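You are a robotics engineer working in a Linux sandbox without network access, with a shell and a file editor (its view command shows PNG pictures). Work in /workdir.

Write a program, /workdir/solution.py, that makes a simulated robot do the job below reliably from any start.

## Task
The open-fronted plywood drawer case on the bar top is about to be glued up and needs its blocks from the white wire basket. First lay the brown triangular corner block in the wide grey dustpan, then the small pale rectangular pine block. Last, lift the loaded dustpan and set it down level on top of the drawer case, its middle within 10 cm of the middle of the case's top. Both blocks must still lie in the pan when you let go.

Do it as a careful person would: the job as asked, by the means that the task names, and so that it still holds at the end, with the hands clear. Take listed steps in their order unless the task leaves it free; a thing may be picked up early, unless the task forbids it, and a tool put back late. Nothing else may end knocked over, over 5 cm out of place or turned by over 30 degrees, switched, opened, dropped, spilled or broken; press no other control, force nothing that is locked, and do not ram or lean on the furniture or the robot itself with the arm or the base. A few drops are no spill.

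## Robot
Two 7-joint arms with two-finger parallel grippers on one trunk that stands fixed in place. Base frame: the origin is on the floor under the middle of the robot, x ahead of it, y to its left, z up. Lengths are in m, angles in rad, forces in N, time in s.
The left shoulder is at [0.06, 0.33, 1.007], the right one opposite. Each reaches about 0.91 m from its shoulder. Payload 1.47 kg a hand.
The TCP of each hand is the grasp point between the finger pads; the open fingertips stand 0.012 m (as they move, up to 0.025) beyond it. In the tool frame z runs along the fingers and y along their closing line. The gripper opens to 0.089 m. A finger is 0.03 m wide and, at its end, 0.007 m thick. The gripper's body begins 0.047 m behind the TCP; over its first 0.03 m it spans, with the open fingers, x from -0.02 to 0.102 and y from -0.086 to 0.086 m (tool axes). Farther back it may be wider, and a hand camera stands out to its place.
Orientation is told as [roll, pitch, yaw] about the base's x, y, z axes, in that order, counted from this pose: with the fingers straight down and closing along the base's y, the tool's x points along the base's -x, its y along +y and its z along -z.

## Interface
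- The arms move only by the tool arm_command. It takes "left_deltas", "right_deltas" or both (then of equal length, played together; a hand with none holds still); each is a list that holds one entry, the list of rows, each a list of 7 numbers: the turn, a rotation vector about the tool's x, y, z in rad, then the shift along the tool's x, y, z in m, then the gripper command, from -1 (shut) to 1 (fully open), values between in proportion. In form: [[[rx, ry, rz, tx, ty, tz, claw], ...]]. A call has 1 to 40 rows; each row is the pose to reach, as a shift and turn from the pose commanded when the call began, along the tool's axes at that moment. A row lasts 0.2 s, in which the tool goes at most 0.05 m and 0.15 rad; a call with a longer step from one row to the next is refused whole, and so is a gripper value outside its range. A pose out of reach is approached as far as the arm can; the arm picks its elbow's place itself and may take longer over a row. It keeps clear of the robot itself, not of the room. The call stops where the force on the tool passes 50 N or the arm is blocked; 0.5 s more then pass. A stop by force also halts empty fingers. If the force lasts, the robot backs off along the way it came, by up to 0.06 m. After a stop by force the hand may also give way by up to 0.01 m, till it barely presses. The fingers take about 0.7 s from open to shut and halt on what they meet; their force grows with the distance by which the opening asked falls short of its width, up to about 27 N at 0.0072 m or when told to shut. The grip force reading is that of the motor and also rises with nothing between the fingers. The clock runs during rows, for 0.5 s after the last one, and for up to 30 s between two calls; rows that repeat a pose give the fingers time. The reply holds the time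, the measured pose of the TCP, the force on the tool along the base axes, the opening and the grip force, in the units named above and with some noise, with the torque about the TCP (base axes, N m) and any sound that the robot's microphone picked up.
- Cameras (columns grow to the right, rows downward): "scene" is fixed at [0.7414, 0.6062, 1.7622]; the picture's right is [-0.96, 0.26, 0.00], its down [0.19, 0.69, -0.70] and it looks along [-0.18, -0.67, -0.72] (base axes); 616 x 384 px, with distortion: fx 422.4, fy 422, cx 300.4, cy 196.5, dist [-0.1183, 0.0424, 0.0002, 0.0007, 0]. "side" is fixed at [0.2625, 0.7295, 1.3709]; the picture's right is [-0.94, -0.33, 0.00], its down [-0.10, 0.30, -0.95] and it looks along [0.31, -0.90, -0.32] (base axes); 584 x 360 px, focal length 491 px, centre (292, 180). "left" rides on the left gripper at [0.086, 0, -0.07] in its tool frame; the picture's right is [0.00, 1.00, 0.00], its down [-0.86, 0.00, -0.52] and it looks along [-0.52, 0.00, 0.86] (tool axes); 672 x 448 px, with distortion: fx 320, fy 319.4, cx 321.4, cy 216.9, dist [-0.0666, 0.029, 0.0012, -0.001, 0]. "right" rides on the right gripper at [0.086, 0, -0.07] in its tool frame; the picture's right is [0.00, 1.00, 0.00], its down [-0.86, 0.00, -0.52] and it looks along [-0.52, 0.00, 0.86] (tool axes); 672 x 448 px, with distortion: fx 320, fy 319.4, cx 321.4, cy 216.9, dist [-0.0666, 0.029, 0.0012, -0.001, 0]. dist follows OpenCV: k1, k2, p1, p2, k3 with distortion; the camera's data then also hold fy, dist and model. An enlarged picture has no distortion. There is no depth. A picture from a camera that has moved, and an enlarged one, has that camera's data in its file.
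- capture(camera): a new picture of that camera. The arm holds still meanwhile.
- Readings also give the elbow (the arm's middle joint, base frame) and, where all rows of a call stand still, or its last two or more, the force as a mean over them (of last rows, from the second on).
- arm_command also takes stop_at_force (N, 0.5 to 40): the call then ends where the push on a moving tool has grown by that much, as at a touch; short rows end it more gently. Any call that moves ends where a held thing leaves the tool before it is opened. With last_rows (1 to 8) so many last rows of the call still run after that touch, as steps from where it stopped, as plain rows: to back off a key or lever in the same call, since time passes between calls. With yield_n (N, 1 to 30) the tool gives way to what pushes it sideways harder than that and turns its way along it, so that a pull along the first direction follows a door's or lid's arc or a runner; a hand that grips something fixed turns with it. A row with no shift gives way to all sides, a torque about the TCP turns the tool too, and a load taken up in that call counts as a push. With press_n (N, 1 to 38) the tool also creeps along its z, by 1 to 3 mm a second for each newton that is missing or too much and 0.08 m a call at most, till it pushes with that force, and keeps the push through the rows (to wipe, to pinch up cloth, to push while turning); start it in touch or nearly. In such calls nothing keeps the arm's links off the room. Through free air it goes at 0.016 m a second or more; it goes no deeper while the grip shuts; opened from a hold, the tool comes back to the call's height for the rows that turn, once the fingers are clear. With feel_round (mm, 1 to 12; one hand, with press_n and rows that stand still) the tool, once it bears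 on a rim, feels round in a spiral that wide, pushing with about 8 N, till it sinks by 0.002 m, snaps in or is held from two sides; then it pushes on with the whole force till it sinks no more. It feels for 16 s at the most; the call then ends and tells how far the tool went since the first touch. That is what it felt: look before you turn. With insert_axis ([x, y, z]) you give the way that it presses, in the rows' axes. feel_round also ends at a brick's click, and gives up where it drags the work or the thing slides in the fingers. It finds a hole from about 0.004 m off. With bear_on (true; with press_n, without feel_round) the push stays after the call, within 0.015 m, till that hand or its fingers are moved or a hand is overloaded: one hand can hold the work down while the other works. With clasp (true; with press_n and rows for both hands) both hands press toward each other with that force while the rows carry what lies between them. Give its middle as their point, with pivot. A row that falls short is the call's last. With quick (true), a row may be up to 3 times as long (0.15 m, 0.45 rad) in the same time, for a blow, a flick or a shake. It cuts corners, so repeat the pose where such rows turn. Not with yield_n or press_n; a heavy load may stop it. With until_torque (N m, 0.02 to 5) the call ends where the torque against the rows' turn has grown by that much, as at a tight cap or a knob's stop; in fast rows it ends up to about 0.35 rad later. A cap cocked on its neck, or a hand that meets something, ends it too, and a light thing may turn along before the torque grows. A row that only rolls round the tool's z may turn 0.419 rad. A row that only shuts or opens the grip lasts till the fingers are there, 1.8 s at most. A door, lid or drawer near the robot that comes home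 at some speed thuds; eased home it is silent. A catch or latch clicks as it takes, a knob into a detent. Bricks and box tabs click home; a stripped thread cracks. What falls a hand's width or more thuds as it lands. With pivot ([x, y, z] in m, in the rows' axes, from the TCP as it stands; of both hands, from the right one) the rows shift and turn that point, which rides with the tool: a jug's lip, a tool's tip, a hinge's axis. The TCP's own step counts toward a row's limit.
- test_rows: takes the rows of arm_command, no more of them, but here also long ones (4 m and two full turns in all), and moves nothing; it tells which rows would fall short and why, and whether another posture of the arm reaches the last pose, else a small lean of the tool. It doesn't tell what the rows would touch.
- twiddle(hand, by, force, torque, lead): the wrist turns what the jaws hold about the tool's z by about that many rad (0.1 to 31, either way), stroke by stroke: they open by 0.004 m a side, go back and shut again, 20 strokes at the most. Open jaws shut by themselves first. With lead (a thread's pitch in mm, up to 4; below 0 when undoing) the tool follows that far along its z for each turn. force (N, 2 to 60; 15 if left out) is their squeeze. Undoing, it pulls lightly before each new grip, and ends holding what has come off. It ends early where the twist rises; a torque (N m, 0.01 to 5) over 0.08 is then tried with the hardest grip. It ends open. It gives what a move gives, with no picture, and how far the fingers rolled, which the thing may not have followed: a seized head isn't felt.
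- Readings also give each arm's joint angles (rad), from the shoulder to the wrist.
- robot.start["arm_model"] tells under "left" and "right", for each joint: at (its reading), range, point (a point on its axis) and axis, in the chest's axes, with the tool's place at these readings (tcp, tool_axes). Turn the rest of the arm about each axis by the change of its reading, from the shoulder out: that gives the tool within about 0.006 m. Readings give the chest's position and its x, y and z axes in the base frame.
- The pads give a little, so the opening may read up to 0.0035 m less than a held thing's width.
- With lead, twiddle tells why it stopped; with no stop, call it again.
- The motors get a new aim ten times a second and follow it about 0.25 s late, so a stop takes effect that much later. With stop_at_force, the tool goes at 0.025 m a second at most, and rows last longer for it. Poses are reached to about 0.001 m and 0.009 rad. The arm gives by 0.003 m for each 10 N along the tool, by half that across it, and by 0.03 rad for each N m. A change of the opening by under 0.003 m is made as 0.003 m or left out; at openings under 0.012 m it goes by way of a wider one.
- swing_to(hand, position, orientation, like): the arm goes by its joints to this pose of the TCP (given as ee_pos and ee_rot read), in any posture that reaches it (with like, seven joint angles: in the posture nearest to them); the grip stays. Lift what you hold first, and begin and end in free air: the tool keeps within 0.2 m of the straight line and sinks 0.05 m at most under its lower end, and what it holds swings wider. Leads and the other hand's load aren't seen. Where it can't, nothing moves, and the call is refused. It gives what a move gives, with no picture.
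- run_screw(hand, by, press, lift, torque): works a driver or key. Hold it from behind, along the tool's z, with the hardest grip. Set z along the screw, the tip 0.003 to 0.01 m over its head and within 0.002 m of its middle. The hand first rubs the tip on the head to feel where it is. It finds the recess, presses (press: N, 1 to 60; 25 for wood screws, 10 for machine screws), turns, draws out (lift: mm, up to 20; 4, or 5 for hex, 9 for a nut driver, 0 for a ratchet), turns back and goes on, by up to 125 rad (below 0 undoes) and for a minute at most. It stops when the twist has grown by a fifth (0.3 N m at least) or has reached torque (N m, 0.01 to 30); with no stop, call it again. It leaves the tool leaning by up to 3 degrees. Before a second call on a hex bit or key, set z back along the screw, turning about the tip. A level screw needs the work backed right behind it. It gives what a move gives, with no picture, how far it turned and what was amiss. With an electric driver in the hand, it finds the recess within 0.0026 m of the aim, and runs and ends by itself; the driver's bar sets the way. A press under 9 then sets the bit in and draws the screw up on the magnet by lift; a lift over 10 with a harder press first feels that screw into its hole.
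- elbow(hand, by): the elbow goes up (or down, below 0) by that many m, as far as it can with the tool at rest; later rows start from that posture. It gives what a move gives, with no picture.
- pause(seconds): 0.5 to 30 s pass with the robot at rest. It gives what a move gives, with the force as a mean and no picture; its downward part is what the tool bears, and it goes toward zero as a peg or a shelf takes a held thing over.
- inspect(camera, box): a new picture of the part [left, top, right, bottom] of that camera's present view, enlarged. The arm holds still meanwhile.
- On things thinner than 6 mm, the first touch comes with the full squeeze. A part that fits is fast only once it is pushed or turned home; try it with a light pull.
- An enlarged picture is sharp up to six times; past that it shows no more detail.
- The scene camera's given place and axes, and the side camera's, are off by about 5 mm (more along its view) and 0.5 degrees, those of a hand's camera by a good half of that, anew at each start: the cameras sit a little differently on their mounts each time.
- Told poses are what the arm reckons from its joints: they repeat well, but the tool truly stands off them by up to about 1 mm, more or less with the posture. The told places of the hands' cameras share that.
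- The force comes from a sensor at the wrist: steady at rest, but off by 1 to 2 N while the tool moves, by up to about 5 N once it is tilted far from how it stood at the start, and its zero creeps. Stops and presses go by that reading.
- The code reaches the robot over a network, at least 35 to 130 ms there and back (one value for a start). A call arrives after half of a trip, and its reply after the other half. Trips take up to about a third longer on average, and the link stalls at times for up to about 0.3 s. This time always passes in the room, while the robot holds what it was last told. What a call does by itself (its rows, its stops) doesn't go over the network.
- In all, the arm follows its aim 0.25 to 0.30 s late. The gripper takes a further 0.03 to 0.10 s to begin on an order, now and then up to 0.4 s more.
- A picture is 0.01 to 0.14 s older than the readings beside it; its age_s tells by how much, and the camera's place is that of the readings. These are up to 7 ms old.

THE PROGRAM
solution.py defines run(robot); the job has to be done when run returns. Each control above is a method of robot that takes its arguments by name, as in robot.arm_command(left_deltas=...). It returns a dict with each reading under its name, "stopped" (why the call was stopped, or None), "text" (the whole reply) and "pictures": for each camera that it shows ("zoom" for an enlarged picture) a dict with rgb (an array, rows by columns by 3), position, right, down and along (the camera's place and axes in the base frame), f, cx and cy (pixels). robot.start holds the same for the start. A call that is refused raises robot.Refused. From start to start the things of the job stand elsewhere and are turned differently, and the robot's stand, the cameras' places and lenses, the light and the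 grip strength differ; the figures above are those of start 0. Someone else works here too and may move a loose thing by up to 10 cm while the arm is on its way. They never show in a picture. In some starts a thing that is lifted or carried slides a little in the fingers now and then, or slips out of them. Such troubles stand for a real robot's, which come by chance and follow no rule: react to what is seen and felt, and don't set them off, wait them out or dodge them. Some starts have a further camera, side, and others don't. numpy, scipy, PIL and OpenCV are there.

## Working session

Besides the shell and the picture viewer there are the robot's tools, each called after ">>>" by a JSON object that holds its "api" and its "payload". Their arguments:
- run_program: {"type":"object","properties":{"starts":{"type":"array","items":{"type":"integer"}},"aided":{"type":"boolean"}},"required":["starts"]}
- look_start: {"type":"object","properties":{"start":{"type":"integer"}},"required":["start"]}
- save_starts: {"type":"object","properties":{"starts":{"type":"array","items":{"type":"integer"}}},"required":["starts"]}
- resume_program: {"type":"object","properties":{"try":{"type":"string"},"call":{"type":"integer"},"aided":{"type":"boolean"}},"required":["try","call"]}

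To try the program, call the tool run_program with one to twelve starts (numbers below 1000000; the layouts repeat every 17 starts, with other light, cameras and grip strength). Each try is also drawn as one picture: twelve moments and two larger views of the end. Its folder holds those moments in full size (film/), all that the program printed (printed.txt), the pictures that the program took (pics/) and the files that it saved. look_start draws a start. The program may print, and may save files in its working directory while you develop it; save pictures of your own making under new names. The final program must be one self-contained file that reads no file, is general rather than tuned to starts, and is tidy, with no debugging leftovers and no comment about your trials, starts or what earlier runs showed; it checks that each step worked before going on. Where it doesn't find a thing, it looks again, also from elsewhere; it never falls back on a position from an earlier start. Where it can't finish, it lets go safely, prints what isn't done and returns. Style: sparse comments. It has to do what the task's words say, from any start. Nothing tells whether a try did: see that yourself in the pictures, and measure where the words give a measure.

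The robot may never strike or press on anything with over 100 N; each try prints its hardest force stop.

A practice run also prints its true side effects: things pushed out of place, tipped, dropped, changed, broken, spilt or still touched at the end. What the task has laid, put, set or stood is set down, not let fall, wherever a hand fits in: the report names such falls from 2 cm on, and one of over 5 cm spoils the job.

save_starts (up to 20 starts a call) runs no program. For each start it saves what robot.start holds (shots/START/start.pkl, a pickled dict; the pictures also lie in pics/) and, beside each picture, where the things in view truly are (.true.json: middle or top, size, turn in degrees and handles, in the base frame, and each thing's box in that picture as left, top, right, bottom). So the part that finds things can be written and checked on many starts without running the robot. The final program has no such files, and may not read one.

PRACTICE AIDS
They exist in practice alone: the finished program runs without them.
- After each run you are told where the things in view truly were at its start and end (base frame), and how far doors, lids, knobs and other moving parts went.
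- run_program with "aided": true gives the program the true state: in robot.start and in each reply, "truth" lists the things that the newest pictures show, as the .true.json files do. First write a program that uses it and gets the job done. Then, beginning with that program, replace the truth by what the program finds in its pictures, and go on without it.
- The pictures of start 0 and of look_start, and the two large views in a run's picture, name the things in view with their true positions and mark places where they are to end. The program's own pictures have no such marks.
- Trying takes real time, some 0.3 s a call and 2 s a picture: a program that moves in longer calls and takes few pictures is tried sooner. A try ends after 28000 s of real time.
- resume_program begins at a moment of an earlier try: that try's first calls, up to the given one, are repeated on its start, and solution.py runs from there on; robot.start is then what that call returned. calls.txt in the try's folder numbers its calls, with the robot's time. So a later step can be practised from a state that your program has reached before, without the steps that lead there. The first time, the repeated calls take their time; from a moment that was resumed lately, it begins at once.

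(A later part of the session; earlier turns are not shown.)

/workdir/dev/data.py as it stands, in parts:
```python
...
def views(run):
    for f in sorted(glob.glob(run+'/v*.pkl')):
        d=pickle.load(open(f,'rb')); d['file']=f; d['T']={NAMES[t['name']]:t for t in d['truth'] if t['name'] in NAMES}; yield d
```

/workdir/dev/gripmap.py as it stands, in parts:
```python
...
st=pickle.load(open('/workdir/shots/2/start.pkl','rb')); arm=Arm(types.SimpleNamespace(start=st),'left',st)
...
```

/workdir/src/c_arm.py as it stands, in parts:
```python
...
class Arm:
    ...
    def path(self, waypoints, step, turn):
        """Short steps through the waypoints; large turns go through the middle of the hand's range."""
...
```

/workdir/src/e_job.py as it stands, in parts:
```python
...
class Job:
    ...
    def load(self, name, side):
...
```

```bash
cd /workdir; cat src/e_job.py; cat dev/logwrap.py; cat dev/stub.py
```

```text
# ---------------------------------------------------------------- the job

class Job:
    def __init__(self, robot):
        readings = dict(robot.start)
        self.robot = robot
        self.arms = [Arm(robot, name, readings) for name in HANDS]
        self.eyes = Eyes(robot, self.arms)
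        self.poses = {}
        self.origin = None      # tool pose at which the held thing was picked up

    def survey(self):
        for arm in self.arms:
            arm.overlook()
        self.poses = self.eyes.survey()

    def recheck(self, arm, name, *others):
        """Find things again from where the hand is; returns how far the first lies from where it was."""
        before = self.poses[name]
        self.poses.update(self.eyes.recheck(arm, self.poses, [name, *others]))
        return np.linalg.norm(moved(before, OUTLINE[name]) - moved(self.poses[name], OUTLINE[name]), axis=1).max()

    def make_way_for(self, arm):
        for other in self.arms:
            if other is not arm:
                other.park()

    def take(self, arm, grip, lead_in):
        """Look once more from close by, then close in and grip."""
        if self.recheck(arm, grip.name) > 0.012:
            raise Setback(f"the {grip.name} has moved")
        tool = self.poses[grip.name] @ grip.pose
        arm.move(lead_in(tool))
        if arm.feel(tool, 5) > 0.005:
            raise Setback(f"the hand touched something on its way to the {grip.name}")
        arm.grasp(grip)
        self.origin = tool

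    def load(self, name, side):
        arms = self.arms
        for _ in range(4):
            plan = require(plan_load(arms, self.poses, name, side), f"no way to bring the {name} into the pan")
            arm, grip = plan.arm, plan.grip
            hover = at_height(self.poses[name] @ grip.pose, hover_height(self.poses, name))
            settled = arms == [arm] and apart(arm.pose, hover)[0] < 0.03
            self.make_way_for(arm)
            arm.opening = grip.opening
            arm.travel(hover)
            if settled:
                break
            self.recheck(arm, name, *[BASKET] * within(self.poses, name, BASKET))
            arms = [arm]
        if arm.feel(raised(self.poses[name] @ grip.pose, 0.06), 5) > 0.005:
            raise Setback(f"the hand touched something on its way to the {name}")
        self.take(arm, grip, lambda tool: raised(tool, 0.06))
        arm.move(raised(arm.pose, 0.02), step=0.01)
        arm.move(hover, step=0.025)
        self.lay(arm, side)

    def lay(self, arm, side):
        grip, name = arm.holding, arm.holding.name
        for height in (0.2, 0.09, 0.09, 0.09):
            plan = require(plan_lay(arm, self.poses, grip, spots_in_pan(self.poses, name, side)),
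                           "the pan is out of reach")
            arm.travel(arm.eased(raised(plan.goal @ grip.pose, height)))
            spot = np.linalg.inv(self.poses[PAN]) @ plan.goal
            pan = self.poses[PAN]
            change = self.recheck(arm, PAN)
            self.poses.update(with_pan_at({**self.poses, PAN: pan}, self.poses[PAN]))
            if height < 0.1 and change < 0.012:
                break
        else:
            raise Setback("the pan does not stay in place")
        tool = self.poses[PAN] @ spot @ grip.pose
        arm.move(raised(tool, 0.07), step=0.02)
        arm.feel(raised(tool, -0.015), 3)
        arm.check_hold()
        if not -0.013 < arm.pose[2, 3] - tool[2, 3] < 0.02:
            raise Setback(f"the {name} did not come to rest on the pan's floor")
        arm.release()
        arm.move(raised(arm.pose, 0.08), step=0.02)

    def carry(self, plan, goals):
        arm, grip = plan.arm, plan.grip
        self.make_way_for(arm)
        arm.opening = grip.opening
        arm.travel(arm.eased(raised(backed_off(self.poses[PAN] @ grip.pose), 0.12)))
        if self.recheck(arm, PAN) > 0.02:
            raise Setback("the pan has moved")
        arm.move(backed_off(self.poses[PAN] @ grip.pose), step=0.025)
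        self.take(arm, grip, backed_off)
        start, end = arm.pose, plan.goal @ grip.pose
        height = carry_height(self.poses, plan.goal) + grip.pose[2, 3]
        arm.move(raised(start, 0.025), step=0.005)
        self.eyes.check(arm)
        arm.move(at_height(start, height), step=0.02)
        self.eyes.check(arm)
        arm.move(at_height(end, height), step=0.02, turn=0.06)
        self.eyes.check(arm)
        arm.move(raised(end, 0.025), step=0.015)
        arm.feel(raised(end, -0.015), 6)
        arm.check_hold()
        arm.release()
        arm.move(backed_off(arm.pose), step=0.01)

    def recover(self):
        """Put down what is held where it came from and lift the hands clear."""
        for arm in self.arms:
            if arm.holding:
                arm.travel(arm.eased(at_height(self.origin, CRUISE)))
                arm.feel(raised(self.origin, 0.05), 5)
                arm.feel(raised(self.origin, -0.01), 4)
                arm.release()

    def step(self):
        """Look at how things stand and do what comes next; returns whether all is done."""
        self.survey()
        poses = self.poses
        blocks = [name for name in (CORNER, PINE) if name not in load_of(poses)]
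        if not blocks and poses[PAN][2, 3] > BAR + 0.1 and np.linalg.norm((poses[PAN] - poses[CASE])[:2, 3]) < 0.085:
            return True
        cost, side = plan_rest(self.arms, poses, blocks)
        if not np.isfinite(cost):
            plan = require(plan_shift(self.arms, poses, blocks, self.eyes.clutter(poses)), "the pan is out of reach")
            self.carry(plan, None)
        elif blocks:
            self.load(blocks[0], side)
        else:
            self.carry(plan_carry(self.arms, poses, *spots_on_case(poses[CASE])), None)
        return False


def require(value, complaint):
    if value is None:
        raise Setback(complaint)
    return value


def run(robot):
    job = Job(robot)
    for _ in range(10):
        try:
            if job.step():
                print("Done.")
                return
        except Setback as setback:
            print("Setback:", setback)
            job.recover()
    print("Not done.")


_run=run
class _Log:
    def __init__(s,robot):
        s._r=robot; s.start=robot.start; s.Refused=robot.Refused; s.n=0; s.last={t['name']:t for t in robot.start.get('truth',[])}; s.f=open('log.txt','w')
    def __getattr__(s,name):
        fn=getattr(s._r,name)
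        def call(**k):
            r=fn(**k); s.n+=1
            h='left' if 'left_deltas' in k else 'right' if 'right_deltas' in k else k.get('hand')
            line=f'{s.n} {name} {k.get("camera","")}'
            if h:
                line+=f"{h} n{len(k.get(h+'_deltas',[[]])[0])} sf{k.get('stop_at_force')} t{r['t']} p{r[h+'_ee_pos']} r{np.round(np.degrees(r[h+'_ee_rot']))} q{np.round(r[h+'_joint angles'],1).tolist()} e{r[h+'_elbow'][2]:.2f} gap{r[h+'_finger_gap']} gf{r[h+'_gripper_force']} F{r[h+'_contact_force']} T{r[h+'_wrist_torque']} {(r['stopped'] or '')[:70]} {r.get('sound','')}"
                extra=[l for l in r['text'].split('\n') if not l.startswith(('t:','left_','right_','chest','truth','left joints','right joints'))]
                if extra: line+=' |'+' '.join(extra)[:200]
            for t in r.get('truth',[]):
                o=s.last.get(t['name'])
                if o and 'yaw' in t and (np.linalg.norm(np.subtract(o['centre'],t['centre']))>0.0015 or abs(o['yaw']-t['yaw'])>1 or abs(o.get('tilt',0)-t.get('tilt',0))>1):
                    line+=f"\n      ~ {t['name']} {t['centre']} yaw {t['yaw']} tilt {t.get('tilt')} z {t['foot_top_z']}"
                    s.last[t['name']]=t
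                if not o: s.last[t['name']]=t
            s.f.write(line+'\n'); s.f.flush()
            return r
        return call
def run(robot):
    import builtins
    L=_Log(robot); pr=builtins.print
    def p(*a,**k):
        (str(a[0]).startswith(('sag','#')) or pr(f'[{L.n}]',*a,**k)); L.f.write('### '+' '.join(map(str,a))+'\n'); L.f.flush()
    globals()['print']=p
    _run(L)
import pickle
NAMES={'corner block':CORNER,'pine block':PINE,'dustpan':PAN,'freezer basket':BASKET,'plywood drawer case':CASE}
def true_poses(things):
    return {NAMES[t['name']]:frame(t['centre'][0],t['centre'][1],t['foot_top_z'][0],np.radians(t['yaw'])) for t in things if t['name'] in NAMES}
class Eyes:
    def __init__(s,robot,arms):
        s.robot=robot; s.arms=arms; s.n=0; s.known={BASKET:frame(0.45,0.56,BAR)}; s.known.update(true_poses(robot.start['truth']))
    def shot(s,cam,tag):
        r=s.robot.capture(camera=cam); s.known.update(true_poses(r['truth']))
        return r
    def shots(s,cams,tag):
        rs=[s.shot(c,tag) for c in cams]
        T={t['name']:t for r in rs for t in r['truth']}
        d=dict(tag=tag,pictures={c:r['pictures'][c] for c,r in zip(cams,rs)},truth=list(T.values()),known=dict(s.known),
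               arms={a.name:dict(pose=a.pose,gap=a.gap,holding=a.holding.name if a.holding else None,grip=a.holding.pose if a.holding else None,joints=a.readings[a.name+'_joint angles']) for a in s.arms})
        pickle.dump(d,open(f'v{s.n:02d}_{tag}.pkl','wb')); s.n+=1
    def survey(s):
        s.shots(['left','right','scene'],'survey'); return dict(s.known)
    def recheck(s,arm,poses,names):
        s.shots([arm.name]+(['scene'] if arm.holding else []),names[0].split()[0]); return {n:s.known[n] for n in names}
    def check(s,arm):
        s.shots(['left','right','scene'],'held')
    def clutter(s,poses):
        return np.array([[poses[BASKET][0,3]-0.15,y] for y in np.arange(-1,1,0.01)])
```

```bash
cd /workdir; for f in dev/data.py dev/inc.py dev/p1.py dev/p6.py dev/p8.py dev/p2.py dev/fake.py dev/lg.sh dev/offplan.py; do echo "=== $f"; cat $f; done; ls runs; ls runs/014_start30
```

```text
=== dev/data.py
import glob, pickle, numpy as np, os
NAMES={'corner block':'corner block','pine block':'pine block','dustpan':'dustpan','freezer basket':'basket','plywood drawer case':'drawer case'}
def runs(pat='01[0-4]_*'):
    return [r for r in sorted(glob.glob('/workdir/runs/'+pat)) if glob.glob(r+'/v00*.pkl')]
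def views(run):
    for f in sorted(glob.glob(run+'/v*.pkl')):
        d=pickle.load(open(f,'rb')); d['file']=f; d['T']={NAMES[t['name']]:t for t in d['truth'] if t['name'] in NAMES}; yield d
=== dev/inc.py
def inc(name,g): exec(open(f'/workdir/dev/{name}.py').read().split("\nif __"+"name__")[0],g)
=== dev/p1.py
import sys,time; sys.path.insert(0,'/workdir/dev')
from data import *
for f in ('a_geometry','b_sight'): exec(open(f'/workdir/src/{f}.py').read())
def mkview(d,c,bar,hide_held=True):
    v=View(d['pictures'][c]); a=d['arms'].get(c)
    first=c not in bar
    if first: bar[c]=v.bar_colour()
    v.balance(*bar[c])
    if a:
        if first:
            m=pad_looks(a['gap']).refine([v],a['pose'][None],0.004,SHIFTING,0.0003); bar[c+'o']=-(np.linalg.inv(a['pose'])@m.pose)[:3,3]; bar[c+'q']=m.quality
        v.position=v.position+a['pose'][:3,:3]@bar[c+'o']
        [v.hide(moved(a['pose'],h)) for h in finger_hulls(a['gap'])]
        if a['holding'] in BLOCKS and hide_held:
            V=CORNERS[a['holding']]; V=V+0.15*(V-V.mean(0)); v.hide(moved(a['pose']@np.linalg.inv(a['grip']),V))
    return v
def err(n,p,t):
    dy=np.degrees(wrap(yaw_of(p)-yaw_of(t))); 
    if LOOKS[n][0].period<4: dy=(dy+90)%180-90
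    c=CORNERS[n].mean(0)[None]
    return (moved(p,c)-moved(t,c))[0,:2]*1000,dy
def ground_of(d,n):
    z=d['known'][n][2,3]; return lambda s: z
if __name__=='__main__':
    names=[n for n in LOOKS if n.split()[0] in sys.argv[2].split(',')] if len(sys.argv)>2 else list(LOOKS)
    for r in runs(sys.argv[1]):
        d=next(views(r)); bar={}; V=[mkview(d,c,bar) for c in ('left','right')]; s=r[-11:]
        for n in names:
            t=time.time(); m=LOOKS[n][0].search(V,(0.3,1.05,-0.8,0.8),ground_of(d,n)); dp,dy=err(n,m.pose,d['known'][n])
            s+=f' | {n[:4]} q{m.quality:.2f} s{m.seen:.1f} {dp[0]:+.0f},{dp[1]:+.0f} {dy:+.0f}°'
        print(s,f"{bar['leftq']:.2f} {bar['rightq']:.2f}",flush=True)
=== dev/p6.py
import sys; sys.path.insert(0,"/workdir/dev"); from inc import inc; inc("p1",globals())
rng=np.random.default_rng(1); R={}
for r in runs(sys.argv[1]):
    bar={}
    for d in views(r):
        V={c:mkview(d,c,bar) for c in d['pictures']}
        if d['tag'] not in('corner','pine','dustpan'): continue
        n={'corner':CORNER,'pine':PINE,'dustpan':PAN}[d['tag']]; c=list(V)[0]
        if n not in d['T'] or d['T'][n].get('tilt',0)>2: continue
        t=d['known'][n]; L=LOOKS[n][0]; p0=nudged(t,rng.normal(size=6)*[.004,.004,0,0,0,.03])
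        m=L.refine([V[c]],p0[None],0.01); dp,dy=err(n,m.pose,t)
        fq=[]
        for k in range(3):
            a=rng.uniform(0,6.3); f=L.refine([V[c]],nudged(t,np.array([np.cos(a),np.sin(a),0,0,0,0])*rng.uniform(.03,.07))[None],0.01)
            if displacement(n,f.pose,t)>0.015: fq.append(f.quality)
        key=(n,bool(d['arms'][c]['holding'])); R.setdefault(key,[]).append([*dp,dy,m.quality,m.seen,max(fq,default=0)])
        if np.abs(dp).max()>4 or abs(dy)>3 or m.quality<0.25 or max(fq,default=0)>0.3: print(d['file'][14:],c,key,dp.round(1),round(dy,1),f'q{m.quality:.2f} s{m.seen:.2f} false{max(fq,default=0):.2f}',flush=True)
for k,a in R.items(): print(k,len(a),np.percentile(a,[0,10,50,90,100],axis=0).T.round(2).tolist())
=== dev/p8.py
import sys; sys.path.insert(0,"/workdir/dev"); from inc import inc; inc("p1",globals())
for r in runs(sys.argv[1]):
    bar={}
    for d in views(r):
        if d['tag']!='held' and not d['file'].endswith('v00_survey.pkl'): continue
        V={c:mkview(d,c,bar) for c in d['pictures']}
        if d['tag']!='held': continue
        c=[c for c in('left','right') if d['arms'][c]['holding']]
        if not c: continue
        c=c[0]; a=d['arms'][c]; p0=a['pose']@np.linalg.inv(a['grip']); s=f"{d['file'][14:]} {c} gap{a['gap']:.3f} true tilt {d['T'][PAN].get('tilt',0)} z {d['T'][PAN]['foot_top_z'][0]:.3f} nom {p0[2,3]:.3f}"
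        for vs in ([V[c]],list(V.values())):
            m=LOOKS[PAN][0].refine(vs,p0[None],0.01,FREE); e=np.degrees(Rotation.from_matrix(m.pose[:3,:3]).as_euler('xyz'))
            s+=f" | q{m.quality:.2f} s{m.seen:.2f} r{e[0]:+.1f} p{e[1]:+.1f} tilt{np.degrees(np.arccos(m.pose[2,2])):.1f} low{moved(m.pose,CORNERS[PAN])[:,2].min():.3f}"
        o='left' if c=='right' else 'right'
        for k in (o,'scene'):
            m=LOOKS[CASE][0].refine([V[k]],d['known'][CASE][None],0.015); s+=f" | case q{m.quality:.2f} s{m.seen:.1f} {displacement(CASE,m.pose,d['known'][CASE])*1000:.0f}"
        print(s,flush=True)
=== dev/p2.py
import sys; sys.path.insert(0,"/workdir/dev"); from inc import inc; inc("p1",globals())
from mont import mont
def draw(im,v,L,pose,col=(255,255,255)):
    for e in L.parts:
        eye=np.linalg.inv(pose)@[*v.position,1]; tone=(eye@e.left[:4]>=0)*e.left[4]-(eye@e.right[:4]>=0)*e.right[4]
        for k in (0.25,0.75):
            for u in v.pixels(moved(pose,(k*e.starts+(1-k)*e.ends)[:3].T[tone!=0])).T:
                if np.isfinite(u).all() and abs(u).max()<2000: cv2.circle(im,tuple(np.round(u).astype(int).tolist()),1,col,-1)
def show(v,q):
    m=v.cue(q,0) if q in CUES else (v.light+2.2)*1.8 if q=='light' else (v.warmth+0.25)*10
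    im=cv2.applyColorMap(np.clip(np.nan_to_num(m)*50,0,255).astype(np.uint8),cv2.COLORMAP_TURBO); im[v.hidden>0]//=2; im[v.hidden>0]+=60; return im
def undist(p):
    K=np.array([[p['f'],0,p['cx']],[0,p['fy'],p['cy']],[0,0,1]]); return cv2.undistort(p['rgb'],K,np.array(p['dist']))[:,:,::-1].copy()
if __name__=='__main__':
  ims=[];L=[]; n=[k for k in LOOKS if k.startswith(sys.argv[2])]
  for a in sys.argv[3:]:
    f,c=a.split(':'); d=pickle.load(open(f,'rb')); bar={}; mkview(next(views(os.path.dirname(f))),c,bar); v=mkview(d,c,bar)
    for q in sys.argv[1].split(','):
        im=undist(d['pictures'][c]) if q=='rgb' else show(v,q)
        if n and q=='rgb': draw(im,v,LOOKS[n[0]][0],d['known'][n[0]],(0,0,255))
        ims.append(im); L.append(f[9:20]+c+' '+q)
  cv2.imwrite('/workdir/dev/m1.png',mont(ims,3,660,440,L))
=== dev/fake.py
# kinematic stand-in for smoke tests of the stub build
import sys, os, json, glob, pickle, runpy, numpy as np
from scipy.spatial.transform import Rotation as Rot
G=runpy.run_path('/workdir/solution.py'); frame=G['frame']; BAR=G['BAR']
class Fake:
    class Refused(Exception): pass
    def __init__(s,n,events=()):
        s.start=pickle.load(open(f'/workdir/shots/{n}/start.pkl','rb')); T={}
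        for f in glob.glob(f'/workdir/shots/{n}/pics/*.true.json'):
            for t in json.load(open(f))['things']: T[t['name']]=t
        s.P={k:frame(*t['centre'][:2],t['foot_top_z'][0],np.radians(t['yaw'])) for k,t in T.items() if k in G['NAMES']}
        s.P.setdefault('freezer basket',frame(.45,.56,BAR))
        s.r={k:v for k,v in s.start.items() if k.startswith(('left_','right_'))}; s.r['t']=0; s.held={}; s.start['truth']=s.truth(); s.n=0; s.events=dict(events)
        s.T={}
        for h in ('left','right'):
            s.T[h]=frame(*s.r[h+'_ee_pos']); s.T[h][:3,:3]=Rot.from_euler('xyz',s.r[h+'_ee_rot']).as_matrix()*[-1,1,-1]
    def truth(s): return [dict(name=k,centre=np.round(p[:3,3],4).tolist(),yaw=round(float(np.degrees(np.arctan2(p[1,0],p[0,0]))),1),tilt=0,foot_top_z=[round(p[2,3],4),0]) for k,p in s.P.items()]
    def tick(s):
        s.n+=1
        if s.n in s.events: s.events[s.n](s)
    def capture(s,camera):
        s.tick(); return dict(stopped=None,text='',truth=s.truth(),pictures={camera:{}})
    def swing_to(s,hand,position,orientation,like):
        s.tick(); s.T[hand]=frame(*position); s.T[hand][:3,:3]=Rot.from_euler('xyz',orientation).as_matrix()*[-1,1,-1]
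        s.r[hand+'_ee_pos']=position; s.r[hand+'_ee_rot']=orientation; s.r[hand+'_joint angles']=like
        return dict(s.r,stopped=None,text='',truth=s.truth())
    def elbow(s,hand,by): s.tick(); return dict(s.r,stopped=None,text='',truth=s.truth())
    def floor(s,k):
        P=s.P; inv=np.linalg.inv
        if k=='dustpan': return BAR+0.14 if np.linalg.norm((P[k]-P['plywood drawer case'])[:2,3])<0.13 else BAR
        q=(inv(P['dustpan'])@P[k])[:2,3]
        return P['dustpan'][2,3]+0.003 if -0.043<q[0]<0.17 and abs(q[1])<0.12 else BAR+0.006
    def arm_command(s,stop_at_force=None,**k):
        s.tick(); (key,(rows,)),=k.items(); h=key[:-7]; T0=s.T[h].copy(); last=np.eye(4); stopped=None
        assert 1<=len(rows)<=40
        for row in rows:
            D=np.eye(4); D[:3,:3]=Rot.from_rotvec(row[:3]).as_matrix(); D[:3,3]=row[3:6]; d,a=G['apart'](last,D); last=D
            assert d<=0.05 and a<=0.15 and -1<=row[6]<=1.000001,(d,a,row[6])
            s.T[h]=T0@D; s.r['t']+=0.2; want=(row[6]+1)/2*0.0887
            if h in s.held and want>s.held[h][2]+0.002: del s.held[h]
            if h not in s.held and want<0.001:
                for n,w in (('corner block',0.0708),('pine block',0.035),('dustpan',0.022)):
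                    q=(np.linalg.inv(s.P[n])@s.T[h])[:3,3]
                    if n=='dustpan' and -0.08<q[0]<-0.035 and q[2]<0.05 or n!='dustpan' and np.linalg.norm(q[:2])<0.045 and q[2]<0.05:
                        if n=='dustpan' and q[0]>-0.05: w=0.003
                        if n=='corner block' and np.linalg.norm(q[:2]+0.025)>0.004: w=0.828*(0.015+min(np.linalg.norm(q[:2]-[.05,-.05]),np.linalg.norm(q[:2]-[-.05,.05])))
                        riders=[n]+([b for b in ('corner block','pine block') if abs(s.floor(b)-s.P[n][2,3]-0.003)<1e-4] if n=='dustpan' else [])
                        s.held[h]=(n,{b:np.linalg.inv(s.T[h])@s.P[b] for b in riders},w); break
            s.r[h+'_finger_gap']=s.held[h][2] if h in s.held else want
            if h in s.held:
                n,rel,_=s.held[h]
                for b in rel: s.P[b]=s.T[h]@rel[b]
                over=s.floor(n)-s.P[n][2,3]
                if stop_at_force and over>0.001:
                    s.T[h][2,3]+=over
                    for b in rel: s.P[b][2,3]+=over
                    stopped='touch'; break
        s.r[h+'_ee_pos']=np.round(s.T[h][:3,3],4).tolist(); s.r[h+'_ee_rot']=Rot.from_matrix(s.T[h][:3,:3]*[-1,1,-1]).as_euler('xyz').round(4).tolist()
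        return dict(s.r,stopped=stopped,text='',truth=s.truth())
if __name__=='__main__':
    os.makedirs('/tmp/fake',exist_ok=True); os.chdir('/tmp/fake')
    for n in map(int,sys.argv[1:]):
        f=Fake(n); print('== start',n); G['run'](f); print('   t',round(f.r['t']))
=== dev/lg.sh
#!/bin/bash
# lg.sh run from to : compact log
awk -v a=$2 -v b=$3 '/^[0-9]+ /{n=$1} n>=a&&n<=b' /workdir/runs/$1/log.txt | sed -e 's/arm_command //; s/sfNone //; s/ q\[[^]]*\]//; s/  */ /g; s/, /,/g' | grep -v '^[0-9]* capture [a-z]*$' | cut -c1-${4:-170}
=== dev/offplan.py
import sys, time, pickle, json, glob, types
import numpy as np
src=''.join(open(f'/workdir/src/{n}.py').read() for n in ('a_geometry','c_arm','d_plan'))
exec(src)
NAMES={'corner block':CORNER,'pine block':PINE,'dustpan':PAN,'freezer basket':BASKET,'plywood drawer case':CASE}
def true_poses(things):
    return {NAMES[t['name']]:frame(t['centre'][0],t['centre'][1],t['foot_top_z'][0],np.radians(t['yaw'])) for t in things if t['name'] in NAMES}
def d(p):
    if p is None: return None
    return f"{p.arm.name} cost {p.cost:.2f} grip {np.round(p.grip.pose[:3,3],3)} {np.round(np.degrees(tool_angles(p.grip.pose)))} goal {np.round(p.goal[:3,3],3)} {np.degrees(yaw_of(p.goal)):.0f}"
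for s in [0,1,2,3,4,5,6,7,8,9,10,12,13,14,15,16]:
    st=pickle.load(open(f'shots/{s}/start.pkl','rb')); P={}
    for f in glob.glob(f'shots/{s}/pics/*.true.json'): P.update(true_poses(json.load(open(f))['things']))
    if BASKET not in P: P[BASKET]=frame(0.45,0.56,BAR)
    rb=types.SimpleNamespace(start=st); arms=[Arm(rb,h,st) for h in HANDS]
    t=time.time(); c,side=plan_rest(arms,P,[CORNER,PINE]); print('==',s,round(float(c),2),side,round(time.time()-t,2))
    if not np.isfinite(c):
        edge=P[BASKET][0,3]-0.15
        cl=np.array([[edge,y] for y in np.arange(-1,1,0.01)])
        t=time.time(); p=plan_shift(arms,P,[CORNER,PINE],cl); print('  shift',np.round(P[PAN][:2,3],3),round(np.degrees(yaw_of(P[PAN]))),d(p),round(time.time()-t,2))
        if not p: continue
        P=with_pan_at(P,p.goal); c,side=plan_rest(arms,P,[CORNER,PINE])
    for n in (CORNER,PINE):
        p=plan_load(arms,P,n,side); print('  ',n,d(p)); P[n]=p.goal
    print('   deliver',d(plan_carry(arms,P,*spots_on_case(P[CASE]))))
002_start0
003_start4
004_start4
005_start4
006_start4
007_start4
008_start2
008_start3
009_start2
009_start3
010_start0
010_start2
010_start3
010_start5
011_start18
011_start21
011_start22
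011_start23
011_start24
011_start25
011_start26
011_start27
011_start29
011_start30
011_start31
011_start32
012_start18
012_start22
013_start18
013_start21
013_start22
014_start23
014_start24
014_start25
014_start26
014_start27
014_start29
014_start30
014_start31
014_start32
014_start33
015_start31
calls.txt
film
film.png
log.txt
pics
printed.txt
solution.py
v00_survey.pkl
v01_corner.pkl
v02_corner.pkl
v03_survey.pkl
v04_corner.pkl
v05_corner.pkl
v06_survey.pkl
v07_corner.pkl
v08_corner.pkl
v09_survey.pkl
v10_corner.pkl
v11_corner.pkl
v12_survey.pkl
v13_corner.pkl
v14_corner.pkl
v15_survey.pkl
v16_survey.pkl
v17_survey.pkl
v18_survey.pkl
```

```bash
cd /workdir; cat runs/014_start30/log.txt | cut -c1-330 | head -80; cat runs/014_start30/printed.txt | head -40
```

```text
1 swing_to left n0 sfNone t3.8 p[0.4494, 0.2602, 1.4102] r[   0.   57. -180.] q[0.3, -0.6, -0.0, 1.8, -0.3, 1.0, 0.3] e1.27 gap0.0887 gf0.2 F[-0.3, 1.2, -1.0] T[-0.1, -0.15, -0.16]  
### sag 0.000
2 swing_to right n0 sfNone t7.6 p[0.4496, -0.2594, 1.4101] r[   1.   57. -179.] q[0.3, -0.6, -0.0, 1.8, -0.3, 1.0, 0.3] e1.27 gap0.0887 gf0.1 F[-0.2, 0.1, -0.1] T[-0.01, -0.02, -0.01]  
### sag 0.000
3 capture left
4 capture right
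5 capture scene
6 swing_to right n0 sfNone t11.1 p[0.4198, -0.5602, 1.3803] r[   0.   57. -146.] q[-0.2, -0.1, -0.8, 1.3, 1.0, 1.8, -1.3] e1.30 gap0.0887 gf0.0 F[-0.3, 0.4, -0.1] T[-0.04, -0.02, -0.07]  
### sag 0.001
7 swing_to left n0 sfNone t14.6 p[0.525, 0.1653, 1.1699] r[-0. 25. 45.] q[0.1, 0.4, 0.1, 1.0, 0.3, 2.0, -2.1] e1.26 gap0.0887 gf0.1 F[0.2, -0.1, 0.5] T[0.03, -0.01, -0.01]  
### sag 0.000
8 arm_command left n2 sfNone t15.6 p[0.5249, 0.1646, 1.1125] r[ 0. 25. 45.] q[0.1, 0.3, 0.1, 1.3, 0.3, 1.8, -2.1] e1.27 gap0.0887 gf0.0 F[-0.1, 0.1, 0.9] T[0.02, -0.05, 0.01]  
9 capture left
10 arm_command left n25 sf5 t21.3 p[0.5244, 0.1646, 0.9872] r[ 0. 25. 45.] q[0.1, 0.3, 0.1, 1.7, 0.3, 1.5, -2.2] e1.28 gap0.0887 gf0.1 F[0.2, 0.1, 0.8] T[0.02, -0.01, -0.01]  
11 capture left
12 arm_command left n1 sfNone t22.2 p[0.5254, 0.165, 0.9886] r[-1. 25. 45.] q[0.1, 0.3, 0.1, 1.7, 0.3, 1.5, -2.2] e1.28 gap0.0887 gf0.0 F[0.0, 0.2, 0.8] T[0.01, -0.04, 0.01]  
13 arm_command left n13 sf5 t25.3 p[0.5245, 0.1649, 0.9276] r[ 0. 25. 45.] q[0.1, 0.3, 0.1, 1.8, 0.3, 1.3, -2.3] e1.27 gap0.0887 gf0.0 F[0.2, 0.2, 0.8] T[0.01, -0.02, 0.0]  
14 arm_command left n1 sfNone t26.8 p[0.5243, 0.1648, 0.9276] r[ 0. 25. 45.] q[0.1, 0.3, 0.1, 1.8, 0.3, 1.3, -2.3] e1.27 gap0.0707 gf27.0 F[-0.1, 0.0, 0.6] T[0.05, 0.0, -0.02]  
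15 arm_command left n3 sfNone t28.0 p[0.5247, 0.1649, 0.9475] r[ 0. 25. 45.] q[0.1, 0.3, 0.1, 1.7, 0.3, 1.4, -2.3] e1.27 gap0.0707 gf27.0 F[0.2, 0.1, -0.6] T[0.01, 0.01, -0.01]  
      ~ corner block [0.549, 0.141, 0.94] yaw -90.0 tilt 0 z [0.921, 0.959]
16 arm_command left n7 sfNone t29.4 p[0.5239, 0.1652, 1.0365] r[ 0. 25. 45.] q[0.0, 0.2, 0.1, 1.6, 0.3, 1.6, -2.2] e1.28 gap0.0 gf9.3 F[-0.1, 0.2, 0.0] T[-0.01, -0.01, 0.0] stopped in row 4 (left hand): the held thing left the tool; the comman  |stopped in row 4 (left hand): the held thing left the tool; the commanded pose is no
      ~ corner block [0.55, 0.142, 0.92] yaw -90.0 tilt 0 z [0.901, 0.939]
### Setback: the corner block slipped out of the fingers
17 arm_command left n4 sfNone t30.8 p[0.5241, 0.1653, 1.1696] r[ 0. 25. 45.] q[0.0, 0.4, 0.2, 1.0, 0.3, 2.0, -2.1] e1.26 gap0.0 gf22.4 F[0.3, 0.0, 0.3] T[0.0, 0.03, -0.01]  
18 swing_to left n0 sfNone t34.2 p[0.4493, 0.2592, 1.4103] r[  -0.   57. -180.] q[0.3, -0.6, -0.0, 1.8, -0.3, 1.0, 0.3] e1.27 gap0.0 gf21.5 F[-0.4, 1.0, -0.8] T[-0.07, -0.15, -0.13]  
### sag 0.000
19 swing_to right n0 sfNone t36.8 p[0.4498, -0.2601, 1.4099] r[ -0.  57. 180.] q[0.3, -0.6, -0.0, 1.8, -0.3, 1.0, 0.3] e1.27 gap0.0887 gf0.0 F[-0.2, 0.0, 0.0] T[-0.01, -0.02, 0.0]  
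### sag 0.000
20 capture left
21 capture right
22 capture scene
23 swing_to right n0 sfNone t40.3 p[0.4198, -0.5604, 1.3802] r[  -0.   57. -146.] q[-0.2, -0.1, -0.8, 1.3, 0.9, 1.8, -1.3] e1.30 gap0.0887 gf0.1 F[0.1, 0.0, 0.0] T[-0.01, 0.0, -0.01]  
### sag 0.001
24 swing_to left n0 sfNone t43.7 p[0.5251, 0.1671, 1.1705] r[ 0. 25. 45.] q[0.0, 0.4, 0.2, 1.0, 0.3, 2.0, -2.0] e1.26 gap0.0 gf21.7 F[0.3, 0.0, 0.6] T[0.02, 0.01, -0.01]  
### sag 0.000
25 arm_command left n2 sfNone t44.7 p[0.5245, 0.1675, 1.1118] r[-0. 25. 45.] q[-0.0, 0.3, 0.2, 1.3, 0.3, 1.8, -2.1] e1.27 gap0.0887 gf0.1 F[0.4, 0.3, 0.6] T[-0.02, 0.02, 0.0]  
26 capture left
27 arm_command left n25 sf5 t50.4 p[0.5255, 0.1664, 0.9875] r[ 0. 25. 45.] q[-0.0, 0.3, 0.2, 1.7, 0.3, 1.5, -2.2] e1.28 gap0.0887 gf0.1 F[0.2, 0.1, 0.7] T[0.02, -0.01, 0.0]  
      ~ corner block [0.513, 0.082, 0.92] yaw -90.0 tilt 0 z [0.901, 0.939]
28 capture left
### Setback: the corner block has moved
29 arm_command left n5 sfNone t52.0 p[0.525, 0.1667, 1.1697] r[ 0. 25. 45.] q[-0.0, 0.4, 0.2, 1.0, 0.3, 2.0, -2.0] e1.26 gap0.0887 gf0.1 F[0.4, 0.1, 0.2] T[0.0, 0.03, -0.02]  
30 swing_to left n0 sfNone t55.4 p[0.4493, 0.2604, 1.4105] r[ -0.  57. 180.] q[0.3, -0.6, -0.0, 1.8, -0.3, 1.0, 0.3] e1.27 gap0.0887 gf0.1 F[-0.1, 1.1, -1.0] T[-0.08, -0.15, -0.13]  
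### sag 0.000
31 swing_to right n0 sfNone t58.0 p[0.4499, -0.2595, 1.4102] r[  0.  57. 180.] q[0.3, -0.6, -0.0, 1.8, -0.3, 1.0, 0.3] e1.27 gap0.0887 gf0.2 F[0.1, 0.0, -0.2] T[0.0, -0.02, 0.0]  
### sag 0.000
32 capture left
33 capture right
34 capture scene
35 swing_to right n0 sfNone t61.5 p[0.4194, -0.5606, 1.3803] r[   0.   57. -145.] q[-0.2, -0.1, -0.8, 1.3, 1.0, 1.8, -1.3] e1.30 gap0.0887 gf0.0 F[0.0, -0.1, -0.3] T[0.02, -0.03, 0.01]  
### sag 0.001
36 swing_to left n0 sfNone t63.3 p[0.5218, 0.1145, 1.1703] r[  -0.   -5. -157.] q[0.3, 0.3, 0.1, 1.1, 0.0, 1.8, 0.8] e1.27 gap0.0887 gf0.1 F[0.2, 0.0, 0.4] T[0.0, 0.02, 0.0]  
### sag 0.000
37 arm_command left n2 sfNone t64.2 p[0.5205, 0.1149, 1.112] r[   0.   -5. -157.] q[0.3, 0.2, 0.1, 1.4, 0.1, 1.6, 0.8] e1.29 gap0.0719 gf0.0 F[0.1, 0.0, 0.6] T[0.0, 0.01, 0.01]  
38 capture left
39 arm_command left n25 sf5 t69.9 p[0.522, 0.114, 0.9884] r[  -0.   -5. -158.] q[0.3, 0.2, 0.1, 1.8, 0.1, 1.3, 0.8] e1.29 gap0.0719 gf0.1 F[0.1, -0.2, 0.0] T[0.01, 0.01, 0.0]  
40 capture left
41 arm_command left n1 sfNone t70.8 p[0.522, 0.1152, 0.9885] r[  -0.   -5. -158.] q[0.3, 0.2, 0.1, 1.8, 0.1, 1.3, 0.8] e1.29 gap0.0719 gf0.1 F[0.2, 0.0, 0.2] T[0.01, 0.02, 0.0]  
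42 arm_command left n12 sf5 t73.7 p[0.5209, 0.1153, 0.93] r[   0.   -5. -158.] q[0.3, 0.2, 0.1, 1.9, 0.0, 1.1, 0.8] e1.28 gap0.0719 gf0.1 F[0.4, 0.1, 0.2] T[-0.02, 0.05, 0.01]  
43 arm_command left n1 sfNone t75.2 p[0.5223, 0.117, 0.9309] r[   0.   -4. -158.] q[0.3, 0.2, 0.1, 1.9, 0.0, 1.1, 0.8] e1.28 gap0.0409 gf26.9 F[2.6, 1.8, 1.5] T[0.02, 0.01, -0.03]  
      ~ corner block [0.502, 0.08, 0.92] yaw -91.0 tilt 0 z [0.901, 0.939]
44 arm_command left n1 sfNone t76.4 p[0.5209, 0.1152, 0.9296] r[  -0.   -5. -158.] q[0.3, 0.2, 0.1, 1.9, 0.0, 1.1, 0.8] e1.28 gap0.0716 gf0.2 F[0.2, 0.0, 0.2] T[-0.01, 0.03, 0.01]  
### Setback: the fingers did not close well on the corner block
45 arm_command left n7 sfNone t78.5 p[0.5201, 0.1159, 1.1699] r[   0.   -5. -158.] q[0.3, 0.3, 0.1, 1.1, 0.0, 1.8, 0.8] e1.28 gap0.0716 gf0.1 F[0.1, 0.1, 0.8] T[-0.01, 0.01, 0.0]  
46 swing_to left n0 sfNone t80.3 p[0.4503, 0.26, 1.4104] r[ -0.  57. 180.] q[0.3, -0.6, -0.0, 1.8, -0.3, 1.0, 0.3] e1.27 gap0.0716 gf0.0 F[-0.3, 1.2, -0.8] T[-0.09, -0.13, -0.15]  
### sag 0.000
47 swing_to right n0 sfNone t83.0 p[0.4496, -0.2598, 1.4101] r[   0.   57. -180.] q[0.3, -0.6, -0.0, 1.8, -0.3, 1.0, 0.3] e1.27 gap0.0887 gf0.2 F[0.2, 0.0, -0.1] T[0.0, 0.0, 0.0]  
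### sag 0.000
48 capture left
49 capture right
50 capture scene
51 swing_to right n0 sfNone t86.5 p[0.419, -0.5601, 1.3807] r[   0.   57. -146.] q[-0.2, -0.1, -0.8, 1.3, 1.0, 1.8, -1.3] e1.30 gap0.0887 gf0.1 F[0.1, 0.4, 0.3] T[-0.04, 0.04, -0.01]  
### sag 0.001
52 swing_to left n0 sfNone t88.5 p[0.51, 0.1127, 1.1693] r[   2.  -13. -159.] q[0.2, 0.3, 0.2, 1.0, 0.1, 1.9, 0.8] e1.27 gap0.0716 gf0.2 F[0.1, 0.0, 0.5] T[0.01, -0.01, -0.01]  
### sag 0.000
53 arm_command left n2 sfNone t89.6 p[0.51, 0.1127, 1.1127] r[   0.  -15. -159.] q[0.2, 0.3, 0.2, 1.3, 0.1, 1.8, 0.8] e1.27 gap0.0716 gf0.1 F[0.2, -0.2, 0.0] T[0.03, 0.02, 0.0]  
54 capture left
55 arm_command left n25 sf5 t95.3 p[0.5097, 0.1122, 0.9906] r[   0.  -15. -159.] q[0.2, 0.2, 0.1, 1.7, 0.1, 1.4, 0.7] e1.28 gap0.0716 gf0.0 F[0.1, 0.0, 0.4] T[0.01, -0.01, 0.0]  
56 capture left
57 arm_command left n1 sfNone t96.2 p[0.5097, 0.1122, 0.9905] r[   0.  -15. -159.] q[0.2, 0.2, 0.1, 1.7, 0.1, 1.4, 0.7] e1.28 gap0.0716 gf0.0 F[0.1, 0.0, 0.6] T[0.01, -0.02, 0.0]  
[16] Setback: the corner block slipped out of the fingers
[28] Setback: the corner block has moved
[44] Setback: the fingers did not close well on the corner block
[61] Setback: the corner block slipped out of the fingers
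[78] Setback: the corner block slipped out of the fingers
[79] Setback: the left arm did not arrive (stopped in row 5 (left hand): the held thing left the tool; the commanded pose is now the measured one)
[85] Setback: the pan is out of reach
[88] Setback: the pan is out of reach
[91] Setback: the pan is out of reach
[94] Setback: the pan is out of reach
[94] Not done.
```

```bash
cd /workdir; python3 dev/p2.py rgb dust runs/014_start23/v00_survey.pkl:left runs/014_start23/v00_survey.pkl:right runs/014_start30/v15_survey.pkl:left runs/014_start23/v01_corner.pkl:left runs/014_start23/v02_corner.pkl:left runs/014_start30/v13_corner.pkl:left 2>&1 | tail -3; cat dev/mont.py; python3 - <<'E'
import sys; sys.path.insert(0,'dev')
from data import *
d=next(views('runs/014_start30')); print(d['truth']); p=d['pictures']['left']; print({k:v for k,v in p.items() if k!='rgb'})
E
```

```text
import pickle, os, sys, numpy as np, cv2
def mont(ims, cols, w, h, labels=None):
    rows=(len(ims)+cols-1)//cols
    M=np.zeros((rows*h,cols*w,3),np.uint8)
    for i,im in enumerate(ims):
        s=min(w/im.shape[1],h/im.shape[0])
        im=cv2.resize(im,(int(im.shape[1]*s),int(im.shape[0]*s)),interpolation=cv2.INTER_AREA if s<1 else cv2.INTER_CUBIC)
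        im=im.copy()
        if labels: cv2.putText(im,str(labels[i]),(4,18),0,0.6,(0,0,255),2)
        M[i//cols*h:i//cols*h+im.shape[0],i%cols*w:i%cols*w+im.shape[1]]=im
    return M
if __name__=='__main__':
    cam=sys.argv[1]; out=sys.argv[2]; ss=[int(a) for a in sys.argv[3:]]
    ims=[]
    for s in ss:
        d=pickle.load(open(f'shots/{s}/start.pkl','rb'))
        ims.append(d['pictures'][cam]['rgb'][:,:,::-1] if cam in d['pictures'] else np.zeros((10,10,3),np.uint8))
    cv2.imwrite(out,mont(ims,3,640,420,ss))
[{'name': 'corner block', 'centre': [0.55, 0.14, 0.92], 'size': [0.1, 0.1, 0.038], 'yaw': -90.0, 'tilt': 0, 'foot_top_z': [0.901, 0.939]}, {'name': 'dustpan', 'centre': [0.498, -0.305, 0.927], 'size': [0.343, 0.245, 0.064], 'yaw': 94.0, 'tilt': 0, 'foot_top_z': [0.895, 0.959], 'handles': [[0.506, -0.423, 0.944]]}, {'name': 'pine block', 'centre': [0.55, 0.28, 0.91], 'size': [0.115, 0.035, 0.019], 'yaw': 0.0, 'tilt': 0, 'foot_top_z': [0.901, 0.92]}, {'name': 'plywood drawer case', 'centre': [0.896, -0.217, 0.965], 'size': [0.4, 0.26, 0.14], 'yaw': -108.0, 'tilt': 0, 'foot_top_z': [0.895, 1.035]}]
{'position': array([0.4385, 0.2605, 1.5204]), 'right': array([ 3.e-04, -1.e+00,  3.e-04]), 'down': array([-8.982e-01, -4.000e-04, -4.397e-01]), 'along': array([ 4.397e-01, -2.000e-04, -8.982e-01]), 'f': 320.0, 'cx': 321.4, 'cy': 216.9, 'fy': 319.4, 'dist': array([-0.0666,  0.029 ,  0.0012, -0.001 ,  0.    ]), 'model': 'radial', 'age_s': 0.04}
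```

View /workdir/dev/m1.png

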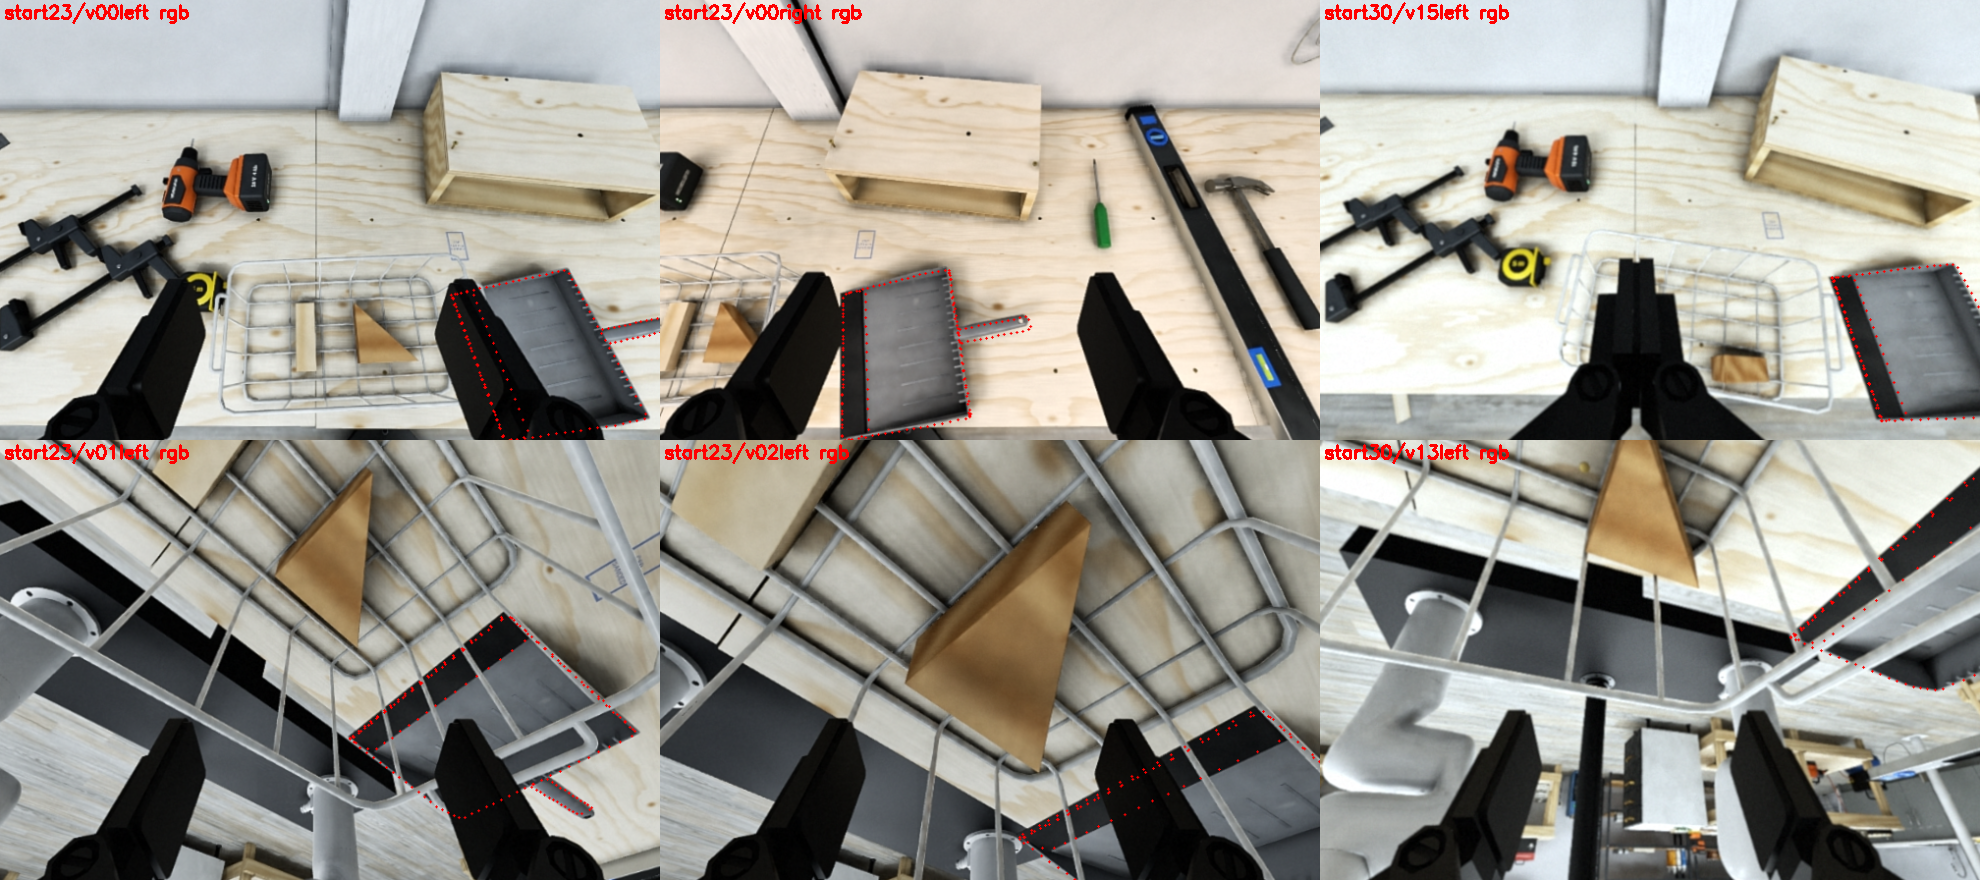

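```bash
cd /workdir; cat dev/x1.py; cut -c1-250 runs/015_start31/log.txt | tail -40; grep -c . runs/014_start*/printed.txt; for r in runs/014_start*; do echo $r $(ls $r | grep -c survey); done
```

```text
def run(robot):
    readings=dict(robot.start); arm=Arm(robot,'left',readings)
    def T(n='corner block'):
        r=robot.capture(camera='scene'); D={t['name']:t for t in r['truth']}
        print('   ',[(k[:6],D[k]['centre'],D[k]['yaw'],D[k]['tilt']) for k in ('corner block','pine block','freezer basket') if k in D],readings['left_contact_force'],np.round(arm.pose[:3,3],3))
        return true_poses(r['truth'])
    arm.move(at_height(arm.pose,1.12)); P=T(); arm.set_fingers(0.0)
    def drag(name,pt,heading,tilt,roll,by,press):
        P=T(); top=moved(P[name],np.array([[*pt,THICKNESS[name]]]))[0]
        tool=tool_pose(top,heading,tilt,roll)@frame(z=-fingertip(0))
        print('room',arm.room(tool,0.0,solids(P,[BASKET])),arm.room(frame(*by)@tool,0.0,solids(P,[BASKET])))
        arm.move(at_height(tool,1.12)); arm.feel(raised(tool,0.02),5); print('left',arm.feel(raised(tool,-0.01),press),readings['left_contact_force'])
        goal=frame(*by)@arm.pose
        print(arm.send(arm.path([goal],0.005,0.05),press_n=press)); T()
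        arm.move(at_height(arm.pose,1.12))
    drag(CORNER,(-0.038,0.015),np.pi/2,0,0,(0.035,0),4)
    drag(CORNER,(-0.025,-0.005),-np.pi/2,0,0,(0.0,0.03),4)
    drag(PINE,(0,0),-np.pi/2,0,0,(0.0,0.04),4)
    drag(PINE,(0,0),-np.pi/2,-0.4,0,(0.0,-0.05),4)
    T()
runs/014_start23/printed.txt:4
runs/014_start24/printed.txt:2
runs/014_start25/printed.txt:1
runs/014_start26/printed.txt:11
runs/014_start27/printed.txt:2
runs/014_start29/printed.txt:1
runs/014_start30/printed.txt:11
runs/014_start31/printed.txt:39
runs/014_start32/printed.txt:1
runs/014_start33/printed.txt:2
runs/014_start23 6
runs/014_start24 5
runs/014_start25 4
runs/014_start26 10
runs/014_start27 5
runs/014_start29 4
runs/014_start30 9
runs/014_start31 3
runs/014_start32 4
runs/014_start33 5cut: runs/015_start31/log.txt: No such file or directory
```

```bash
cd /workdir; cat dev/gripmap.py; ls shots; python3 - <<'E'
import pickle,json,glob
for s in range(17):
    try: st=pickle.load(open(f'shots/{s}/start.pkl','rb'))
    except: continue
    T={}
    for f in glob.glob(f'shots/{s}/pics/*.true.json'):
        for t in json.load(open(f))['things']: T[t['name']]=t
    print(s,st['left_ee_pos'],st['right_ee_pos'],list(st['pictures']),' | '.join(f"{k[:5]} {t['centre'][0]:.2f},{t['centre'][1]:.2f} {t['yaw']:.0f}" for k,t in sorted(T.items())))
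E
```

```text
import pickle,types,numpy as np,time
exec(''.join(open(f'/workdir/src/{n}.py').read() for n in ('a_geometry','c_arm','d_plan')))
st=pickle.load(open('/workdir/shots/2/start.pkl','rb')); arm=Arm(types.SimpleNamespace(start=st),'left',st)
B=frame(0.49,0.26,BAR)
def best(P,name):
    grips=block_grips(name); tools=P[name]@np.array([g.pose for g in grips]); op=np.array([g.opening for g in grips]); rooms=np.empty(len(grips)); oth=solids(P,set(P)-{name})
    for o in set(op): rooms[op==o]=arm.room(tools[op==o],o,oth)
    rooms[~np.isfinite(arm.strain(tools))]=-1
    return rooms.max()
for name,xs,ys in ((CORNER,np.arange(-.045,.046,.015),np.arange(-.125,.001,.025)),(PINE,np.arange(-.04,.041,.02),np.arange(-.03,.161,.02))):
    print(name,'x',np.round(xs,3))
    for y in ys:
        row=[]
        for x in xs:
            P={BASKET:B,name:B@frame(x,y,0.006,-np.pi/2 if name==CORNER else 0)}
            if name==CORNER: P[PINE]=B@frame(0,0.07,0.006)
            row.append(round(best(P,name)*1000))
        print(f'{y:.3f}',row)
0
1
10
12
13
14
15
16
2
3
4
5
6
7
8
9Traceback (most recent call last):
  File "<stdin>", line 8, in <module>
  File "<stdin>", line 8, in <genexpr>
KeyError: 'yaw'
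```

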